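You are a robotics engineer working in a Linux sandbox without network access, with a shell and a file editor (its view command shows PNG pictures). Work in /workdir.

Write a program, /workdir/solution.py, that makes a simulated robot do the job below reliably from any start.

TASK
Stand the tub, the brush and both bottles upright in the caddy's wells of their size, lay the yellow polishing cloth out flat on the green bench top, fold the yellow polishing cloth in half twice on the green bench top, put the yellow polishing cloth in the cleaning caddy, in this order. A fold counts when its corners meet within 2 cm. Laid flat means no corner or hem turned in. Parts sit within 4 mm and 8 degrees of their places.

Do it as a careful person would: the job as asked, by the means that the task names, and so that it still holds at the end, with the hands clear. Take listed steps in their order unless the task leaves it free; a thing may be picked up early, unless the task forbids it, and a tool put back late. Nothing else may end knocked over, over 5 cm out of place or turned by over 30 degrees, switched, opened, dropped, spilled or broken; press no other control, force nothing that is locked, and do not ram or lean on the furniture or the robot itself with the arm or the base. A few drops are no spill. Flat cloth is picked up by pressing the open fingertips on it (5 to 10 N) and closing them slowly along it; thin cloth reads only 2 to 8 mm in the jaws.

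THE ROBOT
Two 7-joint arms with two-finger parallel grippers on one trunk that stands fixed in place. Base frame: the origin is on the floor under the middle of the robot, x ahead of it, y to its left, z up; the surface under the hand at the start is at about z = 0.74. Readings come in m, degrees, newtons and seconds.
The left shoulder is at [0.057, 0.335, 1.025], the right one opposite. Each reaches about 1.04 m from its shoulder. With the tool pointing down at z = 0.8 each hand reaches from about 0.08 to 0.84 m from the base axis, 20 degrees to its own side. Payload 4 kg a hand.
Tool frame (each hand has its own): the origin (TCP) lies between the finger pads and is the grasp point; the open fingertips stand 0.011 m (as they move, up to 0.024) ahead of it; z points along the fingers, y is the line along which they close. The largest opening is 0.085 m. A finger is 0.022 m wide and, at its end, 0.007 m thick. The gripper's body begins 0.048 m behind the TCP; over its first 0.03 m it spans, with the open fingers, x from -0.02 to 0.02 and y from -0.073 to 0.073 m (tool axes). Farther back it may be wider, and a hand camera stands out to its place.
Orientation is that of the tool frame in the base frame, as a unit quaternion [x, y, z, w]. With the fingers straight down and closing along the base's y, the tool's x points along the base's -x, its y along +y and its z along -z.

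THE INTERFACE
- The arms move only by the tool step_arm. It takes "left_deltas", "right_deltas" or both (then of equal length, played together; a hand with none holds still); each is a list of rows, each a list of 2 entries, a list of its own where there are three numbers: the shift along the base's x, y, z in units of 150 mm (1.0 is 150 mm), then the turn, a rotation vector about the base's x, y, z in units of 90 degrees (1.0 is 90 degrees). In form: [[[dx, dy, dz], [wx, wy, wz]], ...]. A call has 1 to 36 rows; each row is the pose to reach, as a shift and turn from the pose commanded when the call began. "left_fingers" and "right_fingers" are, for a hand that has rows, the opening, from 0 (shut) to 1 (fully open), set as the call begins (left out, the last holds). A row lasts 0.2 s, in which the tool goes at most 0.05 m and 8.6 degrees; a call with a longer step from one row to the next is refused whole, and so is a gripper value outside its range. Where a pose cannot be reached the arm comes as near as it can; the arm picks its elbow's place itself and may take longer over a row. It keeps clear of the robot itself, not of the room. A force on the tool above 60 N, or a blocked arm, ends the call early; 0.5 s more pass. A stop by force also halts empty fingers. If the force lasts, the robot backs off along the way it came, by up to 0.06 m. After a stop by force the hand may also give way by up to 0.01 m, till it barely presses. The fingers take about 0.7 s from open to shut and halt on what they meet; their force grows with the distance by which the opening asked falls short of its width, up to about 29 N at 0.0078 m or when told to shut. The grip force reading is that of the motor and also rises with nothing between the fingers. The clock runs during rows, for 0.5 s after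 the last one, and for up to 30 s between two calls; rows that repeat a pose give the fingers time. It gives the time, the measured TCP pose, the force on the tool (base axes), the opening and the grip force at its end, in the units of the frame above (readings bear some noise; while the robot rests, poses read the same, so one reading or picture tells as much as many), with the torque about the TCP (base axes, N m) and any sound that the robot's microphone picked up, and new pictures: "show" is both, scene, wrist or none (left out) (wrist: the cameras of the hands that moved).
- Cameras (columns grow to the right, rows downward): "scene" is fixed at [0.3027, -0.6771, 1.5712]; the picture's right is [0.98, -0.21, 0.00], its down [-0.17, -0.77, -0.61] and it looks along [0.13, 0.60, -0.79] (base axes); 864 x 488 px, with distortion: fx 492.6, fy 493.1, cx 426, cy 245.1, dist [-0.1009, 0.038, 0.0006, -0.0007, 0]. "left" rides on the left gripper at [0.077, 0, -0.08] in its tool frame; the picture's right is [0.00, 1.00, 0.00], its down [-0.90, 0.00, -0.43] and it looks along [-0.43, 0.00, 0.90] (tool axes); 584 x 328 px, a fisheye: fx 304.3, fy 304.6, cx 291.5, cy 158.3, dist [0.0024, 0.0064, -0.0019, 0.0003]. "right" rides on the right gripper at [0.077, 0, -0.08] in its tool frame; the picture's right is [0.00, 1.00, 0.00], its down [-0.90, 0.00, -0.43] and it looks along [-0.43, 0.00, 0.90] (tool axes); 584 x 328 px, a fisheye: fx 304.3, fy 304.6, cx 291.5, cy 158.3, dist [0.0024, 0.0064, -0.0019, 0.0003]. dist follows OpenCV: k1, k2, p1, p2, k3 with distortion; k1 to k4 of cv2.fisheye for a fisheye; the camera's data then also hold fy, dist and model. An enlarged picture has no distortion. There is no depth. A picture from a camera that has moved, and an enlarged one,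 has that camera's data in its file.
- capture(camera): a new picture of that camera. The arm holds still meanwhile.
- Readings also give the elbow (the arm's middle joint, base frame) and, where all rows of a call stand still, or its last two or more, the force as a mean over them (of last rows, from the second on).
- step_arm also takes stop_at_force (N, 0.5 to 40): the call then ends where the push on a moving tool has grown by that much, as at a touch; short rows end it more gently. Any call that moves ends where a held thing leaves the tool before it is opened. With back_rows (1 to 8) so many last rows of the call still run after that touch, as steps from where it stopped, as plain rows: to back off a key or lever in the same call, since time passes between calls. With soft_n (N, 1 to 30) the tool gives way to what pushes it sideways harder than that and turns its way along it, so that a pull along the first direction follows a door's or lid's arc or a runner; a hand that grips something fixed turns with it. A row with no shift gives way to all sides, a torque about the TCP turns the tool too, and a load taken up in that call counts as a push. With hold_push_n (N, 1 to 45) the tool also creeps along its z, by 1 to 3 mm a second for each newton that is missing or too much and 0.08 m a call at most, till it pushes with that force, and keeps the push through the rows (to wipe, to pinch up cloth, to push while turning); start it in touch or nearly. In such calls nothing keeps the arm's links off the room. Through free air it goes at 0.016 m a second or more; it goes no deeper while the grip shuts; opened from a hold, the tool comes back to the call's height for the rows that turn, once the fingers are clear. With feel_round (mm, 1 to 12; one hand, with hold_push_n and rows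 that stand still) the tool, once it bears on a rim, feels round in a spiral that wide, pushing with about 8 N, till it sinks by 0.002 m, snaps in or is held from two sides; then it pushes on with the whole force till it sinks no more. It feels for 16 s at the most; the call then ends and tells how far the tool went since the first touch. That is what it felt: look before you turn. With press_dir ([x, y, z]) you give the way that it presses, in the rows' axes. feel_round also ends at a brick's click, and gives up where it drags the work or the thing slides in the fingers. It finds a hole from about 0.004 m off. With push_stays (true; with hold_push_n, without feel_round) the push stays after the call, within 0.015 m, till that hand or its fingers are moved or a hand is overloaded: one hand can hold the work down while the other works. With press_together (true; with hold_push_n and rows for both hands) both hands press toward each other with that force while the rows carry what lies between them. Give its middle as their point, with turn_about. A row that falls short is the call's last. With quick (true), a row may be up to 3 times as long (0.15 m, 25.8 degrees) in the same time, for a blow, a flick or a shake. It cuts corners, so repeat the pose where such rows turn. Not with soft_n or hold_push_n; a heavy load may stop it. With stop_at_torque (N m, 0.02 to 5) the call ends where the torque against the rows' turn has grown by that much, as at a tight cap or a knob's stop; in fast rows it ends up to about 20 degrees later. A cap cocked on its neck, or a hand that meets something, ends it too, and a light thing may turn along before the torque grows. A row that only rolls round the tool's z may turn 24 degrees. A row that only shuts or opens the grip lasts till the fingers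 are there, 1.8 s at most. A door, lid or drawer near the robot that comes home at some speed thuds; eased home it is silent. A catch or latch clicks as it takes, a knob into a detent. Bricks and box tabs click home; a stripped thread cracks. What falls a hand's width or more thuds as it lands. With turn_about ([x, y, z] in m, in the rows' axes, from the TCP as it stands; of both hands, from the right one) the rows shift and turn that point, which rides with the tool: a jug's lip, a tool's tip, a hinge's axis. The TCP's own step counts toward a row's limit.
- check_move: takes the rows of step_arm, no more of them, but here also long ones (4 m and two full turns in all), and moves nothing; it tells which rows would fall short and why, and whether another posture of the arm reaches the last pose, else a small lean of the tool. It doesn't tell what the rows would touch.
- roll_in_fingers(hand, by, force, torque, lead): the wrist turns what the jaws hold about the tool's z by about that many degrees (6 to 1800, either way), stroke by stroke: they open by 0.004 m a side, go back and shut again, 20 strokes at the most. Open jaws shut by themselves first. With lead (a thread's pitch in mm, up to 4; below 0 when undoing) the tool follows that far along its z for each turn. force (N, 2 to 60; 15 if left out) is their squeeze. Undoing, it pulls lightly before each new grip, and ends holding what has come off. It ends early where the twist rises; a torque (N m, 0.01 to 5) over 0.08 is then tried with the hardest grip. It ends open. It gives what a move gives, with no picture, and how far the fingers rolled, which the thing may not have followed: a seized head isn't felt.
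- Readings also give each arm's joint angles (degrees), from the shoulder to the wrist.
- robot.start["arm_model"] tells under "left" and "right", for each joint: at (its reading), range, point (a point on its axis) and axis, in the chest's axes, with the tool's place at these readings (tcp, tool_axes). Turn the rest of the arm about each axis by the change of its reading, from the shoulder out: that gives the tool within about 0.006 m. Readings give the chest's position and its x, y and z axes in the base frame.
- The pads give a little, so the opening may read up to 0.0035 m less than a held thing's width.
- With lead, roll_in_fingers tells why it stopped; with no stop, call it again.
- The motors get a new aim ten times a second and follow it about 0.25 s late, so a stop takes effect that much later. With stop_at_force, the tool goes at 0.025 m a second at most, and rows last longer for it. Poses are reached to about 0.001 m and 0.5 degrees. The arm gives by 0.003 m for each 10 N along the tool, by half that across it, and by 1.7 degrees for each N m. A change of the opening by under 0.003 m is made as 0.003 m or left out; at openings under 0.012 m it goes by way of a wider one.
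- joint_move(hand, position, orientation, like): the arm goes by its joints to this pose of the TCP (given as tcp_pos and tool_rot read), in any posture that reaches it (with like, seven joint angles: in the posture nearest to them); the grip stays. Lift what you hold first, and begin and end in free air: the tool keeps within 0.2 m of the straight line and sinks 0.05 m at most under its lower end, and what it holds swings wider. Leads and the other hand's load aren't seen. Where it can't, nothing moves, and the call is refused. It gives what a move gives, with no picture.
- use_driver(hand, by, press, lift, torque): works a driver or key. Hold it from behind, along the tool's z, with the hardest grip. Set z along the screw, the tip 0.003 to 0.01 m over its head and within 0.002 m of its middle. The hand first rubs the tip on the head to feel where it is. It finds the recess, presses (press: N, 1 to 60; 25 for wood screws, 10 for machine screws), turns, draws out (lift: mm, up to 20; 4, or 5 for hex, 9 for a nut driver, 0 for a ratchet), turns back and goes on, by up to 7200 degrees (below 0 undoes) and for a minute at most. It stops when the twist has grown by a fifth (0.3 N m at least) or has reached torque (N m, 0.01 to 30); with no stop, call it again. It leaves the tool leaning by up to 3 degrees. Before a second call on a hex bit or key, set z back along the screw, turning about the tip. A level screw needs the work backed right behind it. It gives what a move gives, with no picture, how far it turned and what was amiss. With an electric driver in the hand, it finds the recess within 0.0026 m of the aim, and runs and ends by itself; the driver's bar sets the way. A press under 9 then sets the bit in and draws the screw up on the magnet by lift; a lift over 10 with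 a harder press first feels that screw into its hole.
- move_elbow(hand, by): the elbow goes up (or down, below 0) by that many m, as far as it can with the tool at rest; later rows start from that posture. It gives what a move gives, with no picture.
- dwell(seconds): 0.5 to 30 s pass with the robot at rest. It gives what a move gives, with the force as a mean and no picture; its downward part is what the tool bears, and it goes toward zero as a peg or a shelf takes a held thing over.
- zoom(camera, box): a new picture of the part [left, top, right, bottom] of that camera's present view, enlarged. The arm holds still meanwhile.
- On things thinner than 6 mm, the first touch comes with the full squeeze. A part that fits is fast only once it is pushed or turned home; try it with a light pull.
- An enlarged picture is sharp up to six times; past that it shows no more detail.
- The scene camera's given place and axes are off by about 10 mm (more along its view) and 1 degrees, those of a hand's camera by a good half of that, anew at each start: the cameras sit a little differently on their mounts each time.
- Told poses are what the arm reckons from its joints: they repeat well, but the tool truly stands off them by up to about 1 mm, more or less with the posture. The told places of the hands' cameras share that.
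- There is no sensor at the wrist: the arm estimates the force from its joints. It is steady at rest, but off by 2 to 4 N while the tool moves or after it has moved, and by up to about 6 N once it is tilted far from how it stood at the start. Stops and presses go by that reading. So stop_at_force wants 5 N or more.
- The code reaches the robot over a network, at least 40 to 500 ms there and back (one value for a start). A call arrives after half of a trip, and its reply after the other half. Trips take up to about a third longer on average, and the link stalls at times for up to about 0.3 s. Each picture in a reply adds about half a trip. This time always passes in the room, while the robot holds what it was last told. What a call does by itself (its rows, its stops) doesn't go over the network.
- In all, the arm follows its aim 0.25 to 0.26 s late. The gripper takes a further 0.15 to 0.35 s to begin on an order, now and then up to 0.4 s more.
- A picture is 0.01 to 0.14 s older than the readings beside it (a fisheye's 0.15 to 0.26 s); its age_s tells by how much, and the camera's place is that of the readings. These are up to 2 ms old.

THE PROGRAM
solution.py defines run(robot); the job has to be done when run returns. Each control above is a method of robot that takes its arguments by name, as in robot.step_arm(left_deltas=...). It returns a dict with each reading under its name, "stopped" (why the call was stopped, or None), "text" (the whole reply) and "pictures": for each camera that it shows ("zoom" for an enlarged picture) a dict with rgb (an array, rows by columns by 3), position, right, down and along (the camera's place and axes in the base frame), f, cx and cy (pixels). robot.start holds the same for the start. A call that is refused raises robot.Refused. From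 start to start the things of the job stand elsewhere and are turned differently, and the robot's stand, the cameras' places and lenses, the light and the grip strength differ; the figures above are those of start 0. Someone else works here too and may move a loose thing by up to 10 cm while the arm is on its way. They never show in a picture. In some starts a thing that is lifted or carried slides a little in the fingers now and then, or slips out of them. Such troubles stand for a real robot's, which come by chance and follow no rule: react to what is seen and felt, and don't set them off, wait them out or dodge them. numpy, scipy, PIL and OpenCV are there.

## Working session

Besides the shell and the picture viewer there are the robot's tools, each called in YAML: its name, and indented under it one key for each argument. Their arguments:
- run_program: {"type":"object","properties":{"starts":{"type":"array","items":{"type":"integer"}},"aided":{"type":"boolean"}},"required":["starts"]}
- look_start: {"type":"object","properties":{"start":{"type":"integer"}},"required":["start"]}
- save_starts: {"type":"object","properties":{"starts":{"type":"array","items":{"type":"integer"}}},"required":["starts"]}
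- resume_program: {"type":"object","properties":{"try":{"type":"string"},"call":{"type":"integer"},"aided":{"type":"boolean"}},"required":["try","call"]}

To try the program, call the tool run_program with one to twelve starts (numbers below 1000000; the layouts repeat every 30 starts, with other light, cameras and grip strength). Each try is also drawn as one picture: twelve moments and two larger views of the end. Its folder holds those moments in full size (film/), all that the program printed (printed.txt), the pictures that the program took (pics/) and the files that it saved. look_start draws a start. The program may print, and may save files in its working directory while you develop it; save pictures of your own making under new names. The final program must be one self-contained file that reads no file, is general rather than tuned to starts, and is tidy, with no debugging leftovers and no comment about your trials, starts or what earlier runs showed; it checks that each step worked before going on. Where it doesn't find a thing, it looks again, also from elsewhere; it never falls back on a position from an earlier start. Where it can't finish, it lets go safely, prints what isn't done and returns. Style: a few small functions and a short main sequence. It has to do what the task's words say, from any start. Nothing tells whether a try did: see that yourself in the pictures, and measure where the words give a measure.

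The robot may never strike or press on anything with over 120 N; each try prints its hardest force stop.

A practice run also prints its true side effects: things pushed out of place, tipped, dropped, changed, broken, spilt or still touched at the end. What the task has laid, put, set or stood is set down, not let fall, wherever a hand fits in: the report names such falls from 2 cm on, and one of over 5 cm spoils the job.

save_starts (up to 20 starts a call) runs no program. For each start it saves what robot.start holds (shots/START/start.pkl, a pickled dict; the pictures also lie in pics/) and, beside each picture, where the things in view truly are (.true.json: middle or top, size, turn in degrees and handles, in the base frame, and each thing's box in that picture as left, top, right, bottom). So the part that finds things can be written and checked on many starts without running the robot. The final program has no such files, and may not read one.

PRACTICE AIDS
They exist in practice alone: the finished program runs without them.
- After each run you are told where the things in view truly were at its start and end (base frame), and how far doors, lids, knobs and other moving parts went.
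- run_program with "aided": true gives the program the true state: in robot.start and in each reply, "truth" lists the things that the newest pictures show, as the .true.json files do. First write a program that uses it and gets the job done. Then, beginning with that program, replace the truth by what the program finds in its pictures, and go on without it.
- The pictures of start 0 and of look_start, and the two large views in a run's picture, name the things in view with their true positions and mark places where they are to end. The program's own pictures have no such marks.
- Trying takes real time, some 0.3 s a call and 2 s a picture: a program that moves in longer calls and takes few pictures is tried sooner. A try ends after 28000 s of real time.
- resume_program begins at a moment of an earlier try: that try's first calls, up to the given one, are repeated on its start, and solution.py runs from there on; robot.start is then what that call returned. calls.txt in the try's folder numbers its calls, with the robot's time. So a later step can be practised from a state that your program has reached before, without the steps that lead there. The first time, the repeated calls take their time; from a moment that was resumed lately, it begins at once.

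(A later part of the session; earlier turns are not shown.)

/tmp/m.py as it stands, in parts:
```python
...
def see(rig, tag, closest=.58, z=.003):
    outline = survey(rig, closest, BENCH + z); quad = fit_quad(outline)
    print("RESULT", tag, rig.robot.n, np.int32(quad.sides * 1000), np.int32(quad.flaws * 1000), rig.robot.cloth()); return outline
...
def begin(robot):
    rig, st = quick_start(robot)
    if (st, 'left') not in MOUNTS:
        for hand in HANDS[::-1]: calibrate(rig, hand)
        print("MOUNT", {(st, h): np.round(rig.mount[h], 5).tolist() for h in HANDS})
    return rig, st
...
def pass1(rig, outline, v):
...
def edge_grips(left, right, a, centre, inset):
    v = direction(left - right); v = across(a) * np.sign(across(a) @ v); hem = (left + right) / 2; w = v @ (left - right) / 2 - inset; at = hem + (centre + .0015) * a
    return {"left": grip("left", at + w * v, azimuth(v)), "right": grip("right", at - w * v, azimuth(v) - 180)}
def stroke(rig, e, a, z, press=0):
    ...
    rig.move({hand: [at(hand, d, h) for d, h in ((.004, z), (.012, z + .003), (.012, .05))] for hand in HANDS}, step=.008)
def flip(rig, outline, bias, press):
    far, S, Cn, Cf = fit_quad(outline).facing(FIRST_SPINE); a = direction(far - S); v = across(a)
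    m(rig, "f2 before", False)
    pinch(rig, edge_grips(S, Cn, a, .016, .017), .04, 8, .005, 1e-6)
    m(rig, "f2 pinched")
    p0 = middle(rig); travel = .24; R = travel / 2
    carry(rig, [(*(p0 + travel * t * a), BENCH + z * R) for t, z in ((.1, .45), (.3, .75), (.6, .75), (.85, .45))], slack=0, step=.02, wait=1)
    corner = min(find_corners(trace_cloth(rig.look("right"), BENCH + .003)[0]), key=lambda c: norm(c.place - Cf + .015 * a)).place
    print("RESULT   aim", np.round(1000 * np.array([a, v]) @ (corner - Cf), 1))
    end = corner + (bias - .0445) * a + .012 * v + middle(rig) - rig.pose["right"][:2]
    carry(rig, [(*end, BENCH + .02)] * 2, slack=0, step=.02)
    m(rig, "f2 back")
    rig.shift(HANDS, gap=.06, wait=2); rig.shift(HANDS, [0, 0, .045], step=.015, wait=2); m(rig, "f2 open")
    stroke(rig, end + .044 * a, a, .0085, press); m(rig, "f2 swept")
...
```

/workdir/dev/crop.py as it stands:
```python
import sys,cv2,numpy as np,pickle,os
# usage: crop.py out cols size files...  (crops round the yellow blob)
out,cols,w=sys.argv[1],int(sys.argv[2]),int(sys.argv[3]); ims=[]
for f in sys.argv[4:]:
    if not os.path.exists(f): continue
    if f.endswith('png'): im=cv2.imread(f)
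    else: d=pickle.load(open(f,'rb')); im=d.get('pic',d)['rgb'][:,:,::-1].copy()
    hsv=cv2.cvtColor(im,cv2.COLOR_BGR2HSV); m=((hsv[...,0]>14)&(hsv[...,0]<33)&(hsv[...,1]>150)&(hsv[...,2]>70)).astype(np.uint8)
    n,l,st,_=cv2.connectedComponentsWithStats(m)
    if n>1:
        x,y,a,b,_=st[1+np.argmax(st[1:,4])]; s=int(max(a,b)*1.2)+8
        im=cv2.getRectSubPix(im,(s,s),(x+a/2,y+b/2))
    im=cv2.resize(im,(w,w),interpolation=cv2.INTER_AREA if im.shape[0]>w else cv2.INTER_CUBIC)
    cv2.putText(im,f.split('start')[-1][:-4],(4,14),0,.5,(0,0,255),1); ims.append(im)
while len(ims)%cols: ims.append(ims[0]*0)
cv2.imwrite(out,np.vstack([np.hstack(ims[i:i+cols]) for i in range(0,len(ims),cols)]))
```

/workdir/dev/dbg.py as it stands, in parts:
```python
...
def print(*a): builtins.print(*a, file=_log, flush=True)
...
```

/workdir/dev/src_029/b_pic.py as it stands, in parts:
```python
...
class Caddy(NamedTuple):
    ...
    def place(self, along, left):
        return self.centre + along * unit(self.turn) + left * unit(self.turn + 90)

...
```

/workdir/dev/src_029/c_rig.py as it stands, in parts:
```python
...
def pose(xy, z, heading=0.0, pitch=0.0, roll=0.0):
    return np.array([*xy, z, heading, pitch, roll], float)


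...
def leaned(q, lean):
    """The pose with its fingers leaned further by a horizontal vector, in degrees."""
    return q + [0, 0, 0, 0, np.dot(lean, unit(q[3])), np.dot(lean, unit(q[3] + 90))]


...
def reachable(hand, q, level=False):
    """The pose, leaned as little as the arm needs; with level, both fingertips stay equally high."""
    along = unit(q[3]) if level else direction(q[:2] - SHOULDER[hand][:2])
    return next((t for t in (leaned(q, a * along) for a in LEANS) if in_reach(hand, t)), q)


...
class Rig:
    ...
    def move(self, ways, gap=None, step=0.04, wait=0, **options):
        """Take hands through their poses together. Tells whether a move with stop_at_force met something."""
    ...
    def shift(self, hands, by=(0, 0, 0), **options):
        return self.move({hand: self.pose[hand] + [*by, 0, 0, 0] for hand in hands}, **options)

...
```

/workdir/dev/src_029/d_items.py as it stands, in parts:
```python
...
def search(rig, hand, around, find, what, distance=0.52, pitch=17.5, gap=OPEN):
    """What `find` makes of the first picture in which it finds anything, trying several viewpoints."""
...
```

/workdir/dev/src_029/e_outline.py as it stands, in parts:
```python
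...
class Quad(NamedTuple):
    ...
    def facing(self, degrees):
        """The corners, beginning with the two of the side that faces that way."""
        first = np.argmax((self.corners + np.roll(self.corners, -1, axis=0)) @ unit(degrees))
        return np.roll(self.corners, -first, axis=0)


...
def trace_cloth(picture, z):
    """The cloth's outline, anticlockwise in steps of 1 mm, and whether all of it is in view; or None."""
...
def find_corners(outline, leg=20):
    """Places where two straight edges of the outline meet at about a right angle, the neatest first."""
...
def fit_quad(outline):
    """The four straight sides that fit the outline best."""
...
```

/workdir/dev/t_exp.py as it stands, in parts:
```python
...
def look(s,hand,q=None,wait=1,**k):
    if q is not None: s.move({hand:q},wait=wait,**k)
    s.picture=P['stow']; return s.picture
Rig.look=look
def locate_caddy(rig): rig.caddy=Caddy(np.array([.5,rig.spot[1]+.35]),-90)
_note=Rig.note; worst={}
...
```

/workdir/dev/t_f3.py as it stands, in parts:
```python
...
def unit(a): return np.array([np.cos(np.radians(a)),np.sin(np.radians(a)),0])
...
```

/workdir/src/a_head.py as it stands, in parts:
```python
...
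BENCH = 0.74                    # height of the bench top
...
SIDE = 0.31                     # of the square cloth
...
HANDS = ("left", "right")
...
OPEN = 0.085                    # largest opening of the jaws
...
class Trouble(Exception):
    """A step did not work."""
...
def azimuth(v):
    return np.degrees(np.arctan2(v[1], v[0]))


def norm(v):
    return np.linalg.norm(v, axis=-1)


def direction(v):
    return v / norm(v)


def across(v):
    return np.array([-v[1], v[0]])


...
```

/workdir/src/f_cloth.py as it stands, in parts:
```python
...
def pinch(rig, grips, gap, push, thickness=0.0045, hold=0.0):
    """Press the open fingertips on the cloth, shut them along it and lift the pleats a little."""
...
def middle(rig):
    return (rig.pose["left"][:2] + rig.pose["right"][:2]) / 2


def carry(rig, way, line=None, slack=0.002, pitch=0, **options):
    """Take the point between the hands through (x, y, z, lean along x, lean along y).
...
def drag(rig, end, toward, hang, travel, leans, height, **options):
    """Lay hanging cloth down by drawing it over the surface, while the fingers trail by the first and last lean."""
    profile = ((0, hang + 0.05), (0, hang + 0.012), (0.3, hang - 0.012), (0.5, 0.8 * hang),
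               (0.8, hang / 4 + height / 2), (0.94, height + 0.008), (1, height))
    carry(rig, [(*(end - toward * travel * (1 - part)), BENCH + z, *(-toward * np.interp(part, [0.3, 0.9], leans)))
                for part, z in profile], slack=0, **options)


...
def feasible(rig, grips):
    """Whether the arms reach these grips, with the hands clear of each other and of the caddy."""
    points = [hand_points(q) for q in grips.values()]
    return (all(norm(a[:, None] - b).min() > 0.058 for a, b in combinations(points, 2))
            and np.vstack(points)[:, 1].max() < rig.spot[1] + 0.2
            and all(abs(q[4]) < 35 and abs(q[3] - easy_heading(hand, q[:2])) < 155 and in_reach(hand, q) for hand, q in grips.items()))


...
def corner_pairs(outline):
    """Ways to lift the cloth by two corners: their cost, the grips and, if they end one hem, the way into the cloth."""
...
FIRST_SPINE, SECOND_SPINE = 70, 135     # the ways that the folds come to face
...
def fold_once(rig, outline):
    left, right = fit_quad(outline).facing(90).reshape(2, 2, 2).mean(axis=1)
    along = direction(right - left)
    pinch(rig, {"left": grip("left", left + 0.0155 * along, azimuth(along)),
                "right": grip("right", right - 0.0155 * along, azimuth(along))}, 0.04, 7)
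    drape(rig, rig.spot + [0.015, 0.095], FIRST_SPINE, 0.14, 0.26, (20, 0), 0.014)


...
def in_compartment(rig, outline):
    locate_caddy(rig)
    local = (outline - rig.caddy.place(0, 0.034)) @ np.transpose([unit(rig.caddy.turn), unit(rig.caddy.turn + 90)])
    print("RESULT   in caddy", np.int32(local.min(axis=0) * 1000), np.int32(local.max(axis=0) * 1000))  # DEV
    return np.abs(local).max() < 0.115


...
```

View /workdir/pics/v.png

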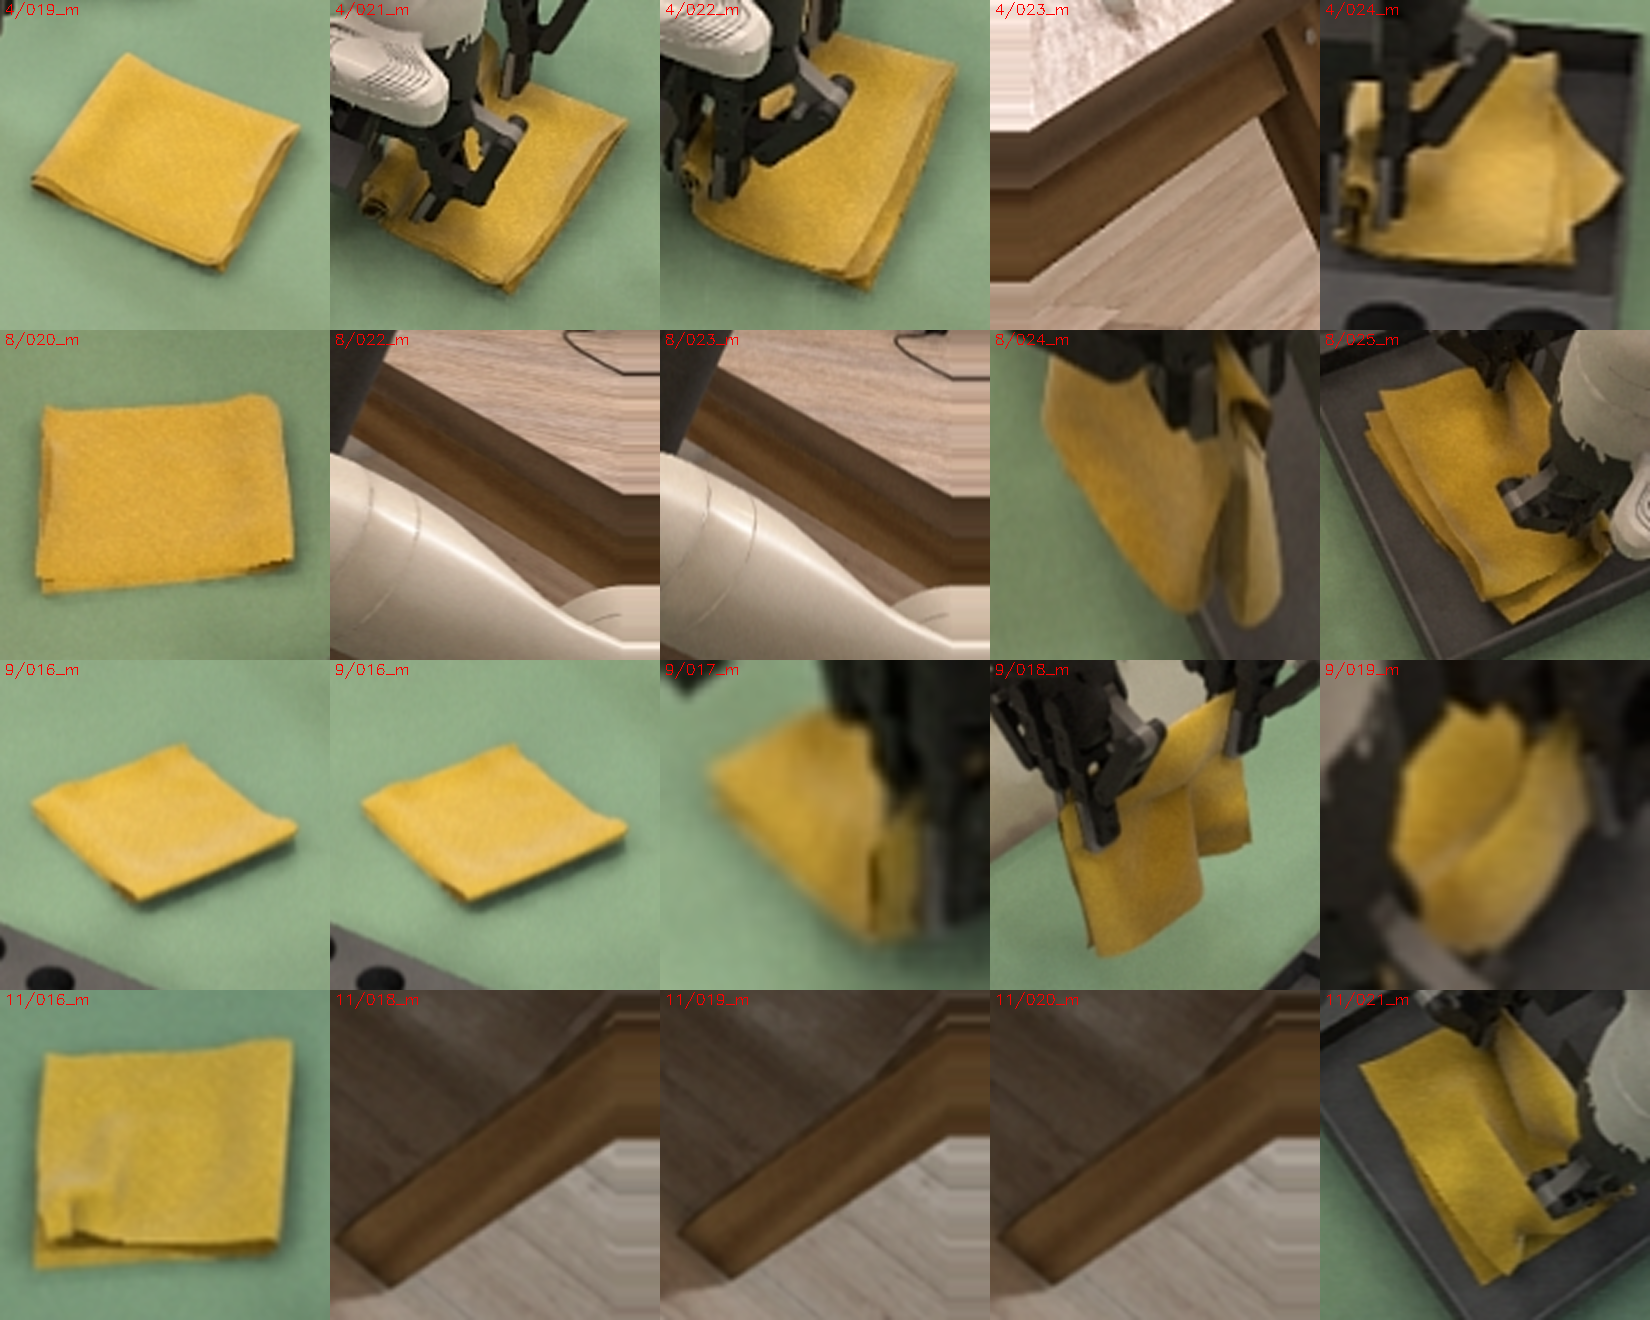

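```bash
cd /workdir; cat > dev/t_sp.py <<'EOF'
import re,glob,sys,numpy as np
for r in sys.argv[1:]:
  for d in sorted(glob.glob(f'/workdir/runs/{r}_start*'),key=lambda d:int(d.split('start')[1])):
    out=[]
    for l in open(d+'/log.txt'):
        if l.startswith('RESULT   grips'):
            m=re.search(r'\] \[\s*(\S+)\s+(\S+)\s*\]$',l.strip()); tag='P' if not m else ('near' if float(m[1])>0 else 'FAR')
        m=re.match(r'RESULT (spread|fold1) .*open (\S+) top \S+ edges (\[.*?\]) diag (\[.*?\]) z (\[.*?\])',l)
        if m:
            e=eval(m[3]); g=eval(m[4])
            out.append(f'{tag} {m[2]} {e[0]},{e[1]},{e[2]},{e[3]}/{g[0]},{g[1]}' if m[1]=='spread' else f'F {e[0]},{e[2]}')
            if m[1]=='fold1': break
    print(d.split('/')[-1].replace('_start','/').ljust(7),' | '.join(out))
EOF
python3 dev/t_sp.py 034 035 036 037
```

```text
034/3   P 0.93 310,314,262,292/407,424 | near 0.99 316,313,312,312/446,439 | F 6,5
034/5   P 0.96 311,314,297,298/436,426 | near 0.98 289,312,310,312/425,439 | F 6,5
034/6   P 0.95 312,312,298,298/441,421 | near 0.98 313,313,313,312/446,437 | F 6,3
034/7   P 0.96 314,316,306,292/440,427 | near 0.99 315,315,313,313/448,439 | F 8,4
034/8   P 0.96 314,313,310,286/444,419 | near 0.99 313,313,309,309/443,436 | F 5,4
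034/9   P 0.95 314,313,301,293/442,420 | near 0.98 289,312,312,314/430,437 | F 6,4
034/11  P 0.96 310,313,299,298/440,424 | near 0.99 312,315,311,313/443,441 | F 5,3
034/12  P 0.95 311,315,304,296/440,427 | near 0.99 313,313,313,314/446,439 | F 7,6
034/13  P 0.94 313,314,306,280/434,423 | near 1.0 315,314,310,308/444,437 | F 8,8
034/15  P 0.96 308,315,301,297/439,424 | near 0.99 314,312,311,314/444,439 | F 6,5
034/17  P 0.9 305,313,279,244/432,370 | near 0.99 314,312,311,308/444,435 | F 9,3
034/23  P 0.91 310,314,245,283/393,419 | near 0.98 311,312,311,311/441,438 | F 7,5
035/4   P 0.85 293,309,187,283/352,400 | near 0.98 311,311,312,308/444,434 | F 8,3
035/5   P 0.96 311,313,303,293/438,425 | near 0.98 315,314,312,312/446,439 | F 8,6
035/6   P 0.69 314,212,126,269/338,240 | P 0.83 314,314,225,275/388,404 | near 0.98 309,312,308,311/442,434 | F 8,6
035/7   P 0.93 314,313,276,297/432,415 | FAR 0.97 312,314,297,310/443,429 | F 14,32
035/8   P 0.96 309,314,300,295/436,425 | near 0.99 313,314,312,311/444,439 | F 7,4
035/9   P 0.95 314,314,304,290/438,425 | near 1.0 316,313,311,313/446,439 | F 7,6
035/11  P 0.95 310,313,294,301/433,428 | FAR 0.97 314,313,282,310/429,433 | near 1.0 310,315,312,316/444,441 | F 5,5
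035/12  P 0.96 312,311,302,302/442,426 | FAR 0.99 314,312,308,307/443,435 | F 6,3
035/13  P 0.95 310,314,300,294/438,423 | near 1.0 314,315,310,313/445,439 | F 6,8
035/15  P 0.95 310,314,301,297/438,426 | near 0.99 315,313,311,314/446,439 | F 7,6
035/17  P 0.88 312,313,222,294/392,411 | near 0.98 316,311,313,312/447,437 | F 7,6
035/23  P 0.97 311,314,301,295/439,424 | near 1.0 312,316,307,310/442,439 | F 7,8
036/4   P 0.9 311,309,200,279/339,424 | near 0.98 312,311,311,313/445,436 | F 7,3
036/5   P 0.97 310,314,303,297/439,426 | near 0.98 315,314,310,313/444,440 | F 6,6
036/6   P 0.96 307,313,300,301/438,426 | FAR 0.97 312,315,297,310/440,432 | F 7,7
036/7   P 0.92 307,315,267,294/415,420 | near 0.98 313,315,313,313/448,438 | F 8,5
036/8   P 0.95 310,313,305,294/438,425 | near 0.99 313,312,313,314/446,439 | F 7,6
036/9   P 0.96 310,314,301,295/438,424 | near 0.99 316,314,311,313/447,439 | F 8,5
036/11  P 0.96 308,312,303,298/438,425 | near 0.98 312,313,310,313/442,440 | F 5,3
036/12  P 0.94 308,312,299,294/438,419 | near 1.0 315,308,309,311/443,435 | F 6,3
036/13  P 0.95 310,313,300,294/437,424 | near 1.0 313,314,311,310/444,437 | F 7,4
036/15  P 0.95 311,312,295,297/435,424 | near 0.99 312,312,312,313/444,439 | F 6,3
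036/17  P 0.96 310,314,301,300/441,425 | FAR 0.94 314,315,274,306/430,424 | near 0.99 312,312,309,313/442,438 | F 6,6
036/23  P 0.97 310,314,306,300/441,428 | near 1.0 313,315,310,316/446,440 | F 5,5
037/4   P 0.96 309,314,304,257/440,396 | near 1.0 313,312,311,318/446,440 | F 6,5
037/5   P 0.95 315,314,301,291/438,425 | near 1.0 314,314,313,313/446,439 | F 7,5
037/6   P 0.94 311,313,297,297/439,422 | near 0.98 314,314,312,309/444,438 | F 7,3
037/7   P 0.97 314,316,310,292/443,427 | near 0.99 315,314,313,311/447,438 | F 8,6
037/8   P 0.94 313,312,298,292/441,418 | near 0.99 314,312,314,305/444,435 | FAR 0.99 306,317,315,306/444,437 | F 9,3
037/9   P 0.95 309,314,298,294/437,422 | near 1.0 315,315,311,313/448,438 | F 8,6
037/11  P 0.95 308,313,299,297/438,423 | near 0.97 289,305,307,313/425,433 | F 3,9
037/12  P 0.95 310,315,306,294/439,427 | near 0.98 287,312,315,313/427,439 | FAR 1.0 286,316,313,305/448,414 | FAR 0.98 274,318,301,283/439,389
037/13  P 0.94 312,313,295,299/440,422 | near 1.0 288,313,313,312/427,439 | FAR 0.98 295,318,305,303/444,419 | F 16,16
037/15  P 0.96 313,313,302,304/443,428 | near 0.99 314,312,311,316/446,439 | F 6,4
037/17  P 0.98 317,313,304,310/441,438 | FAR 0.99 303,315,307,301/444,422 | F 10,7
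037/23  P 0.97 312,311,301,308/443,429 | FAR 0.94 315,313,272,312/429,427 | FAR 0.92 288,315,267,308/424,410 | FAR 0.93 287,315,270,301/425,405
```

```bash
cd /workdir; F=""; for r in 034_start5 034_start9 037_start11 037_start12 037_start13; do for k in 1 2; do n=$(grep "^RESULT spread" runs/$r/log.txt | sed -n ${k}p | awk '{print $3}'); F="$F $(ls runs/$r/$(printf %03d $n)_*.pkl)"; done; done; for r in 037_start5 037_start23; do n=$(grep "^RESULT spread" runs/$r/log.txt | sed -n 1p | awk '{print $3}'); F="$F $(ls runs/$r/$(printf %03d $n)_*.pkl)"; done; python3 dev/crop.py pics/v.png 4 400 $F
```

```text
(no output)
```

View /workdir/pics/v.png

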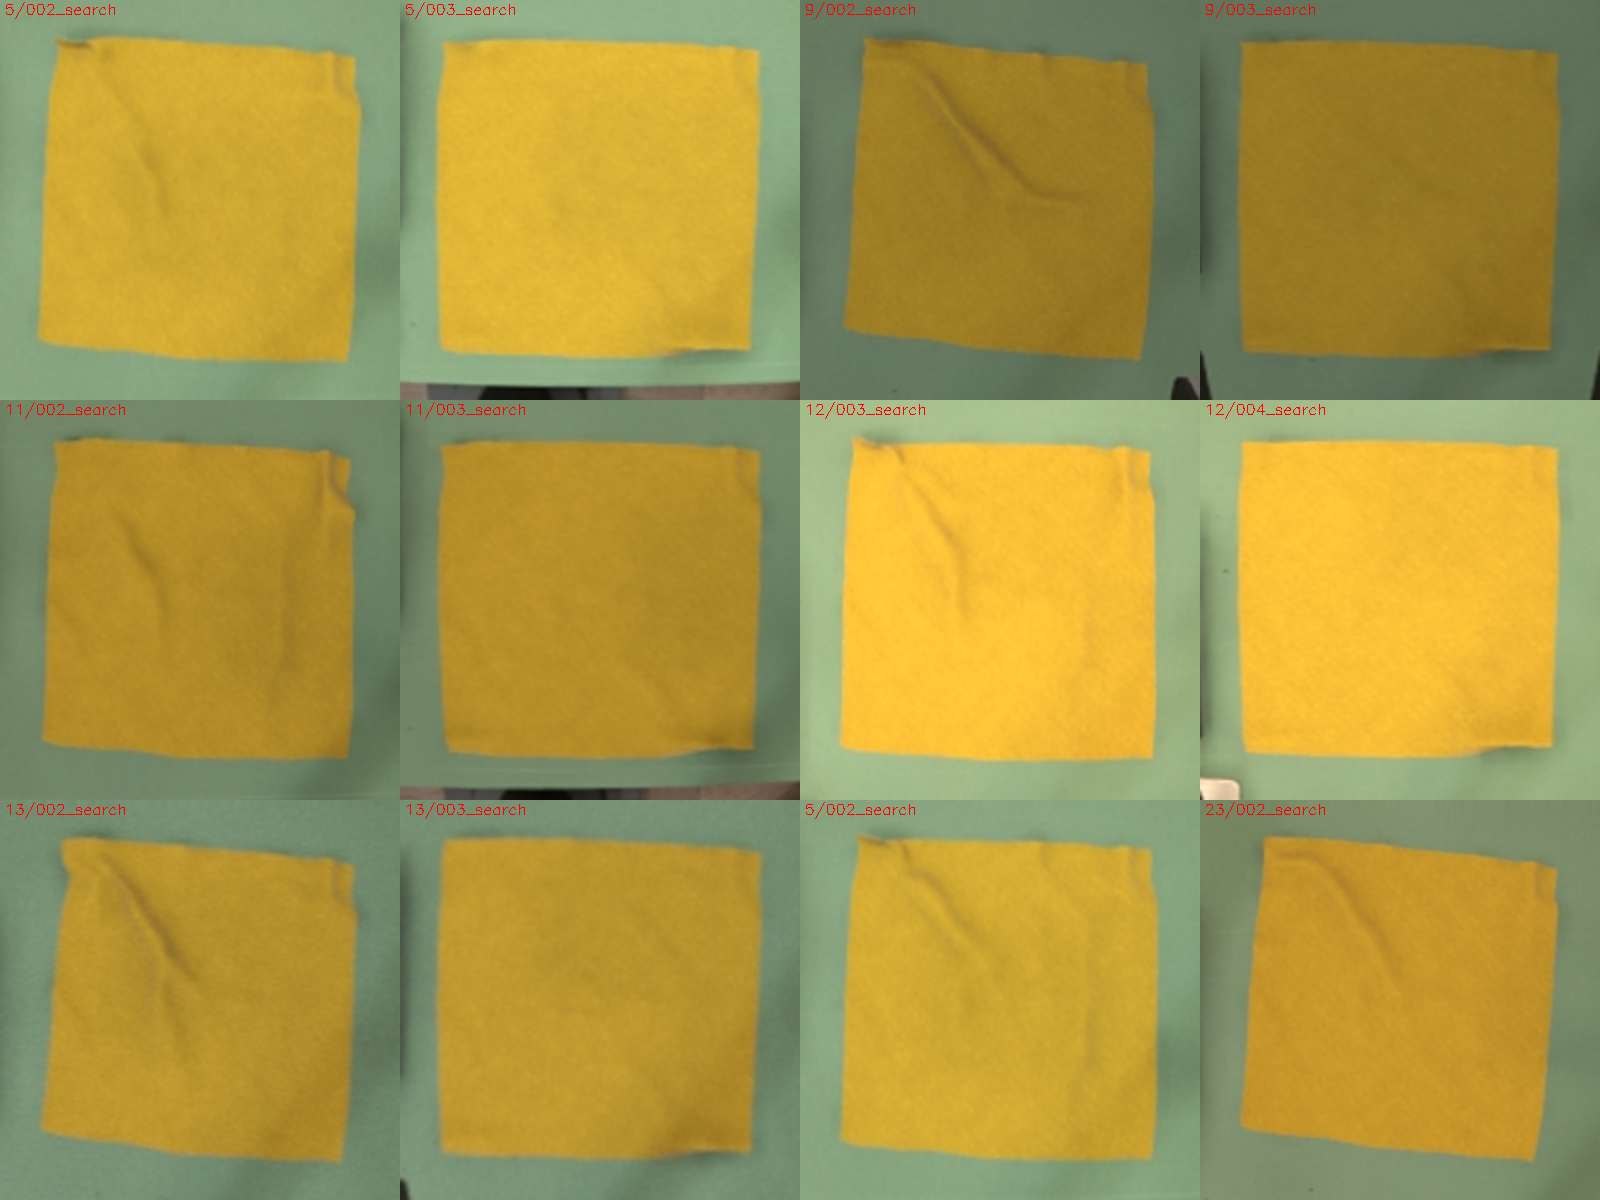

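```bash
cd /workdir
python3 - <<'EOF'
s=open('/workdir/dev/e24.py').read()
head=s[:s.index('def flip(')]
new='''def mr(rig, tag):
    rig.look("right"); m(rig, tag, False)
def lay_near(rig, centre, lean):
    toward = np.array([-1, 0]); end = centre + toward * (SIDE / 2 - 0.012); low = .0055 + .02 * np.sin(np.radians(lean))
    drag(rig, end, toward, .28, abs(end[0] - np.clip(end[0] + 0.4, 0.22, 0.74)), (30, -lean), 0.022)
    def slide(by, z): rig.move({hand: reachable(hand, leaned(pose(rig.pose[hand][:2] + by, z, rig.pose[hand][3]), lean * toward), True) for hand in HANDS}, step=0.01)
    slide(-0.004 * toward, BENCH + low)
    mr(rig, "np held")
    rig.shift(HANDS, gap=0.04, wait=1)
    mr(rig, "np open")
    slide(0.045 * toward, BENCH + low)
    mr(rig, "np swept")
def near_pass(rig, outline, lean):
    options = [o for o in corner_pairs(outline) if feasible(rig, o[1]) and o[2] is not None and o[2][0] > .7]
    if not options: raise Trouble("no near hem")
    _, grips, inward = min(options, key=lambda option: option[0])
    print("RESULT   grips", rig.spot, np.round(grips["left"], 3).tolist(), np.round(grips["right"], 3).tolist(), inward)
    pinch(rig, grips, 0.04, 7)
    carry(rig, [(*middle(rig), 0.9), (*rig.spot, 1.1)], 90)
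    lay_near(rig, rig.spot, lean)
def to_strip(robot, rig, lean):
    outline = see(rig, "heap")
    for n in range(3):
        if cv2.contourArea(np.float32(outline)) < .75 * SIDE ** 2: pass1(rig, outline, (.026, .012)); outline = see(rig, "spread")
    near_pass(rig, outline, lean); outline = see(rig, "spread")
    fold_once(rig, outline)
    return see(rig, "fold1", .36, .006)
def tilt(grips, lean): return {h: leaned(q, lean) for h, q in grips.items()}
def flip(rig, outline, bias, roll):
    far, S, Cn, Cf = fit_quad(outline).facing(FIRST_SPINE); a = direction(far - S); v = across(a)
    m(rig, "f2 before", False)
    pinch(rig, tilt(edge_grips(S, Cn, a, .016, .017), roll * a), .04, 8, .005, 1e-6)
    mr(rig, "f2 pinched")
    p0 = middle(rig); travel = .24; R = travel / 2
    carry(rig, [(*(p0 + travel * t * a), BENCH + z * R) for t, z in ((.1, .45), (.3, .75), (.6, .75), (.85, .45))], slack=0, step=.02, wait=1)
    corner = min(find_corners(trace_cloth(rig.look("right"), BENCH + .003)[0]), key=lambda c: norm(c.place - Cf + .015 * a)).place
    print("RESULT   aim", np.round(1000 * np.array([a, v]) @ (corner - Cf), 1))
    end = corner + (bias - .0445) * a + .0135 * v + middle(rig) - rig.pose["right"][:2]
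    carry(rig, [(*end, BENCH + .02)] * 2, slack=0, step=.02)
    rig.shift(HANDS, gap=.06, wait=2); rig.shift(HANDS, [0, 0, .045], step=.015, wait=2)
    stroke(rig, end + .044 * a, a, .0085)
def stow3(rig, outline, centre, roll, forward):
    C = fit_quad(outline).facing(FIRST_SPINE); locate_caddy(rig); mid = rig.caddy.place(0, .044)
    a = direction(C[0] - C[1])
    pinch(rig, tilt(edge_grips(C[1], C[2], a, centre, .018), roll * a), OPEN, 10, .009, 1e-6)
    toward = -unit(rig.caddy.turn)
    mr(rig, "f2 tpinched")
    hang = .088; end = mid + .016 * toward; travel = .11; side = 8 * across(toward)
    carry(rig, [(*middle(rig), .93), (*(end - travel * toward), .93, *(forward * toward))], azimuth(toward) - 90, slack=0, step=0.03)
    mr(rig, "f2 thang")
    profile = ((0, hang + 0.04, 0), (0.1, hang + 0.012, 0), (0.3, hang - 0.012, 0), (0.5, 0.8 * hang, 0), (0.8, hang / 4 + .007, .5), (0.94, .022, 1), (1, .014, 1))
    carry(rig, [(*(end - toward * travel * (1 - part)), BENCH + z, *(side * s + forward * (1 - s) * toward)) for part, z, s in profile], slack=0, step=.015)
    mr(rig, "f2 tlaid")
    rig.shift(HANDS, gap=0.04, wait=2); mr(rig, "f2 topen")
    rig.shift(HANDS, [0, 0, .016], step=0.01)
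    rig.shift(HANDS, [*(0.05 * toward), 0], step=0.01)
    outline = see(rig, "stow", .36, .012); m(rig, "f2 tdone", False)
    in_compartment(rig, outline)
def run(robot):
    rig, st = begin(robot); k = [4, 5, 6, 7, 8, 9, 11, 12, 13, 15, 17, 23].index(st)
    lean = (0, 25, 15)[k % 3]; f = (.005, 1.5 * (k % 2)); t = ((.035, 0, 0), (.035, 1.7, 0), (.038, 0, 0), (.035, 0, 0))[k % 4]
    print("RESULT variant", lean, f, t)
    outline = to_strip(robot, rig, lean)
    flip(rig, outline, *f)
    outline = see(rig, "fold2", .36, .008); m(rig, "f2 done", False)
    stow3(rig, outline, *t)
'''
open('/workdir/dev/e25.py','w').write(head+new)
EOF
sed -i 's/Caddy(np.array(\[.5,rig.spot\[1\]+.35\]),-90)/Caddy(np.array([.5,rig.spot[1]+.4]),0)/' dev/t_exp.py
cat dev/common.py dev/e25.py > /tmp/e.py; ST='(4,5)' python3 dev/t_exp.py /tmp/e.py 2>&1 | sed 's/\[\[0.0, 0.0, 0.0\].*0.0, 0.0\]\]//' | tail -22; cat dev/known.py dev/common.py dev/e25.py > /tmp/m.py; dev/build.sh /tmp/m.py
```

```text
RESULT   pinched [0.003, 0.003]
RESULT   span 0.240 {'left': np.float64(-90.00000000000001), 'right': np.float64(-3.552713678800501e-15)} [0.003, 0.003]
RESULT   grips [ 0.49  -0.235] [0.336, -0.094, 0.74, -91.328, 0.0, 0.0] [0.329, -0.376, 0.74, 88.672, 0.0, 0.0] [ 0.9997 -0.0232]
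RESULT   pinched [0.003, 0.003]
PHASE np held 0  [0.003, 0.003] [0.1, 0.0] [[0.351, -0.0949, 0.754], [0.351, -0.3751, 0.754]]
PHASE np open 0  [0.003, 0.003] [0.1, 0.0] [[0.351, -0.0949, 0.754], [0.351, -0.3751, 0.754]]
PHASE np swept 0  [0.003, 0.003] [0.1, 0.0] [[0.306, -0.0949, 0.754], [0.306, -0.3751, 0.754]]
RESULT   pinched [0.003, 0.003]
RESULT   hanging [0.003, 0.003]
PHASE f2 before 0  [0.0851, 0.0851] [0.1, 0.0] [[0.45, 0.5, 1.02], [0.4474, -0.235, 1.1977]]
RESULT   pinched [0.003, 0.003]
PHASE f2 pinched 0  [0.003, 0.003] [0.1, 0.0] [[0.3696, -0.0937, 0.7552], [0.3282, -0.2089, 0.7552]]
RESULT   aim [-209.   349.7]
PHASE f2 done 0  [0.0851, 0.0851] [0.1, 0.0] [[0.45, 0.5, 1.02], [0.4474, -0.235, 1.1977]]
RESULT   pinched [0.003, 0.003]
PHASE f2 tpinched 0  [0.003, 0.003] [0.1, 0.0] [[0.5351, -0.1952, 0.748], [0.4472, -0.2817, 0.748]]
PHASE f2 thang 0  [0.003, 0.003] [0.1, 0.0] [[0.594, 0.2707, 0.93], [0.594, 0.1473, 0.93]]
PHASE f2 tlaid 0  [0.003, 0.003] [0.1, 0.0] [[0.484, 0.2707, 0.754], [0.484, 0.1473, 0.754]]
PHASE f2 topen 0  [0.003, 0.003] [0.1, 0.0] [[0.484, 0.2707, 0.754], [0.484, 0.1473, 0.754]]
PHASE f2 tdone 0  [0.0851, 0.0851] [0.1, 0.0] [[0.45, 0.5, 1.02], [0.4474, -0.235, 1.1977]]
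RESULT   in caddy [-112 -134] [65 48]
time 122.19999999999999 {'pinch': np.float64(0.035), 'carry': np.float64(0.049), 'rise': np.float64(0.046), 'flip': np.float64(0.049), 'stroke': np.float64(0.046), 'stow3': np.float64(0.051)}
```

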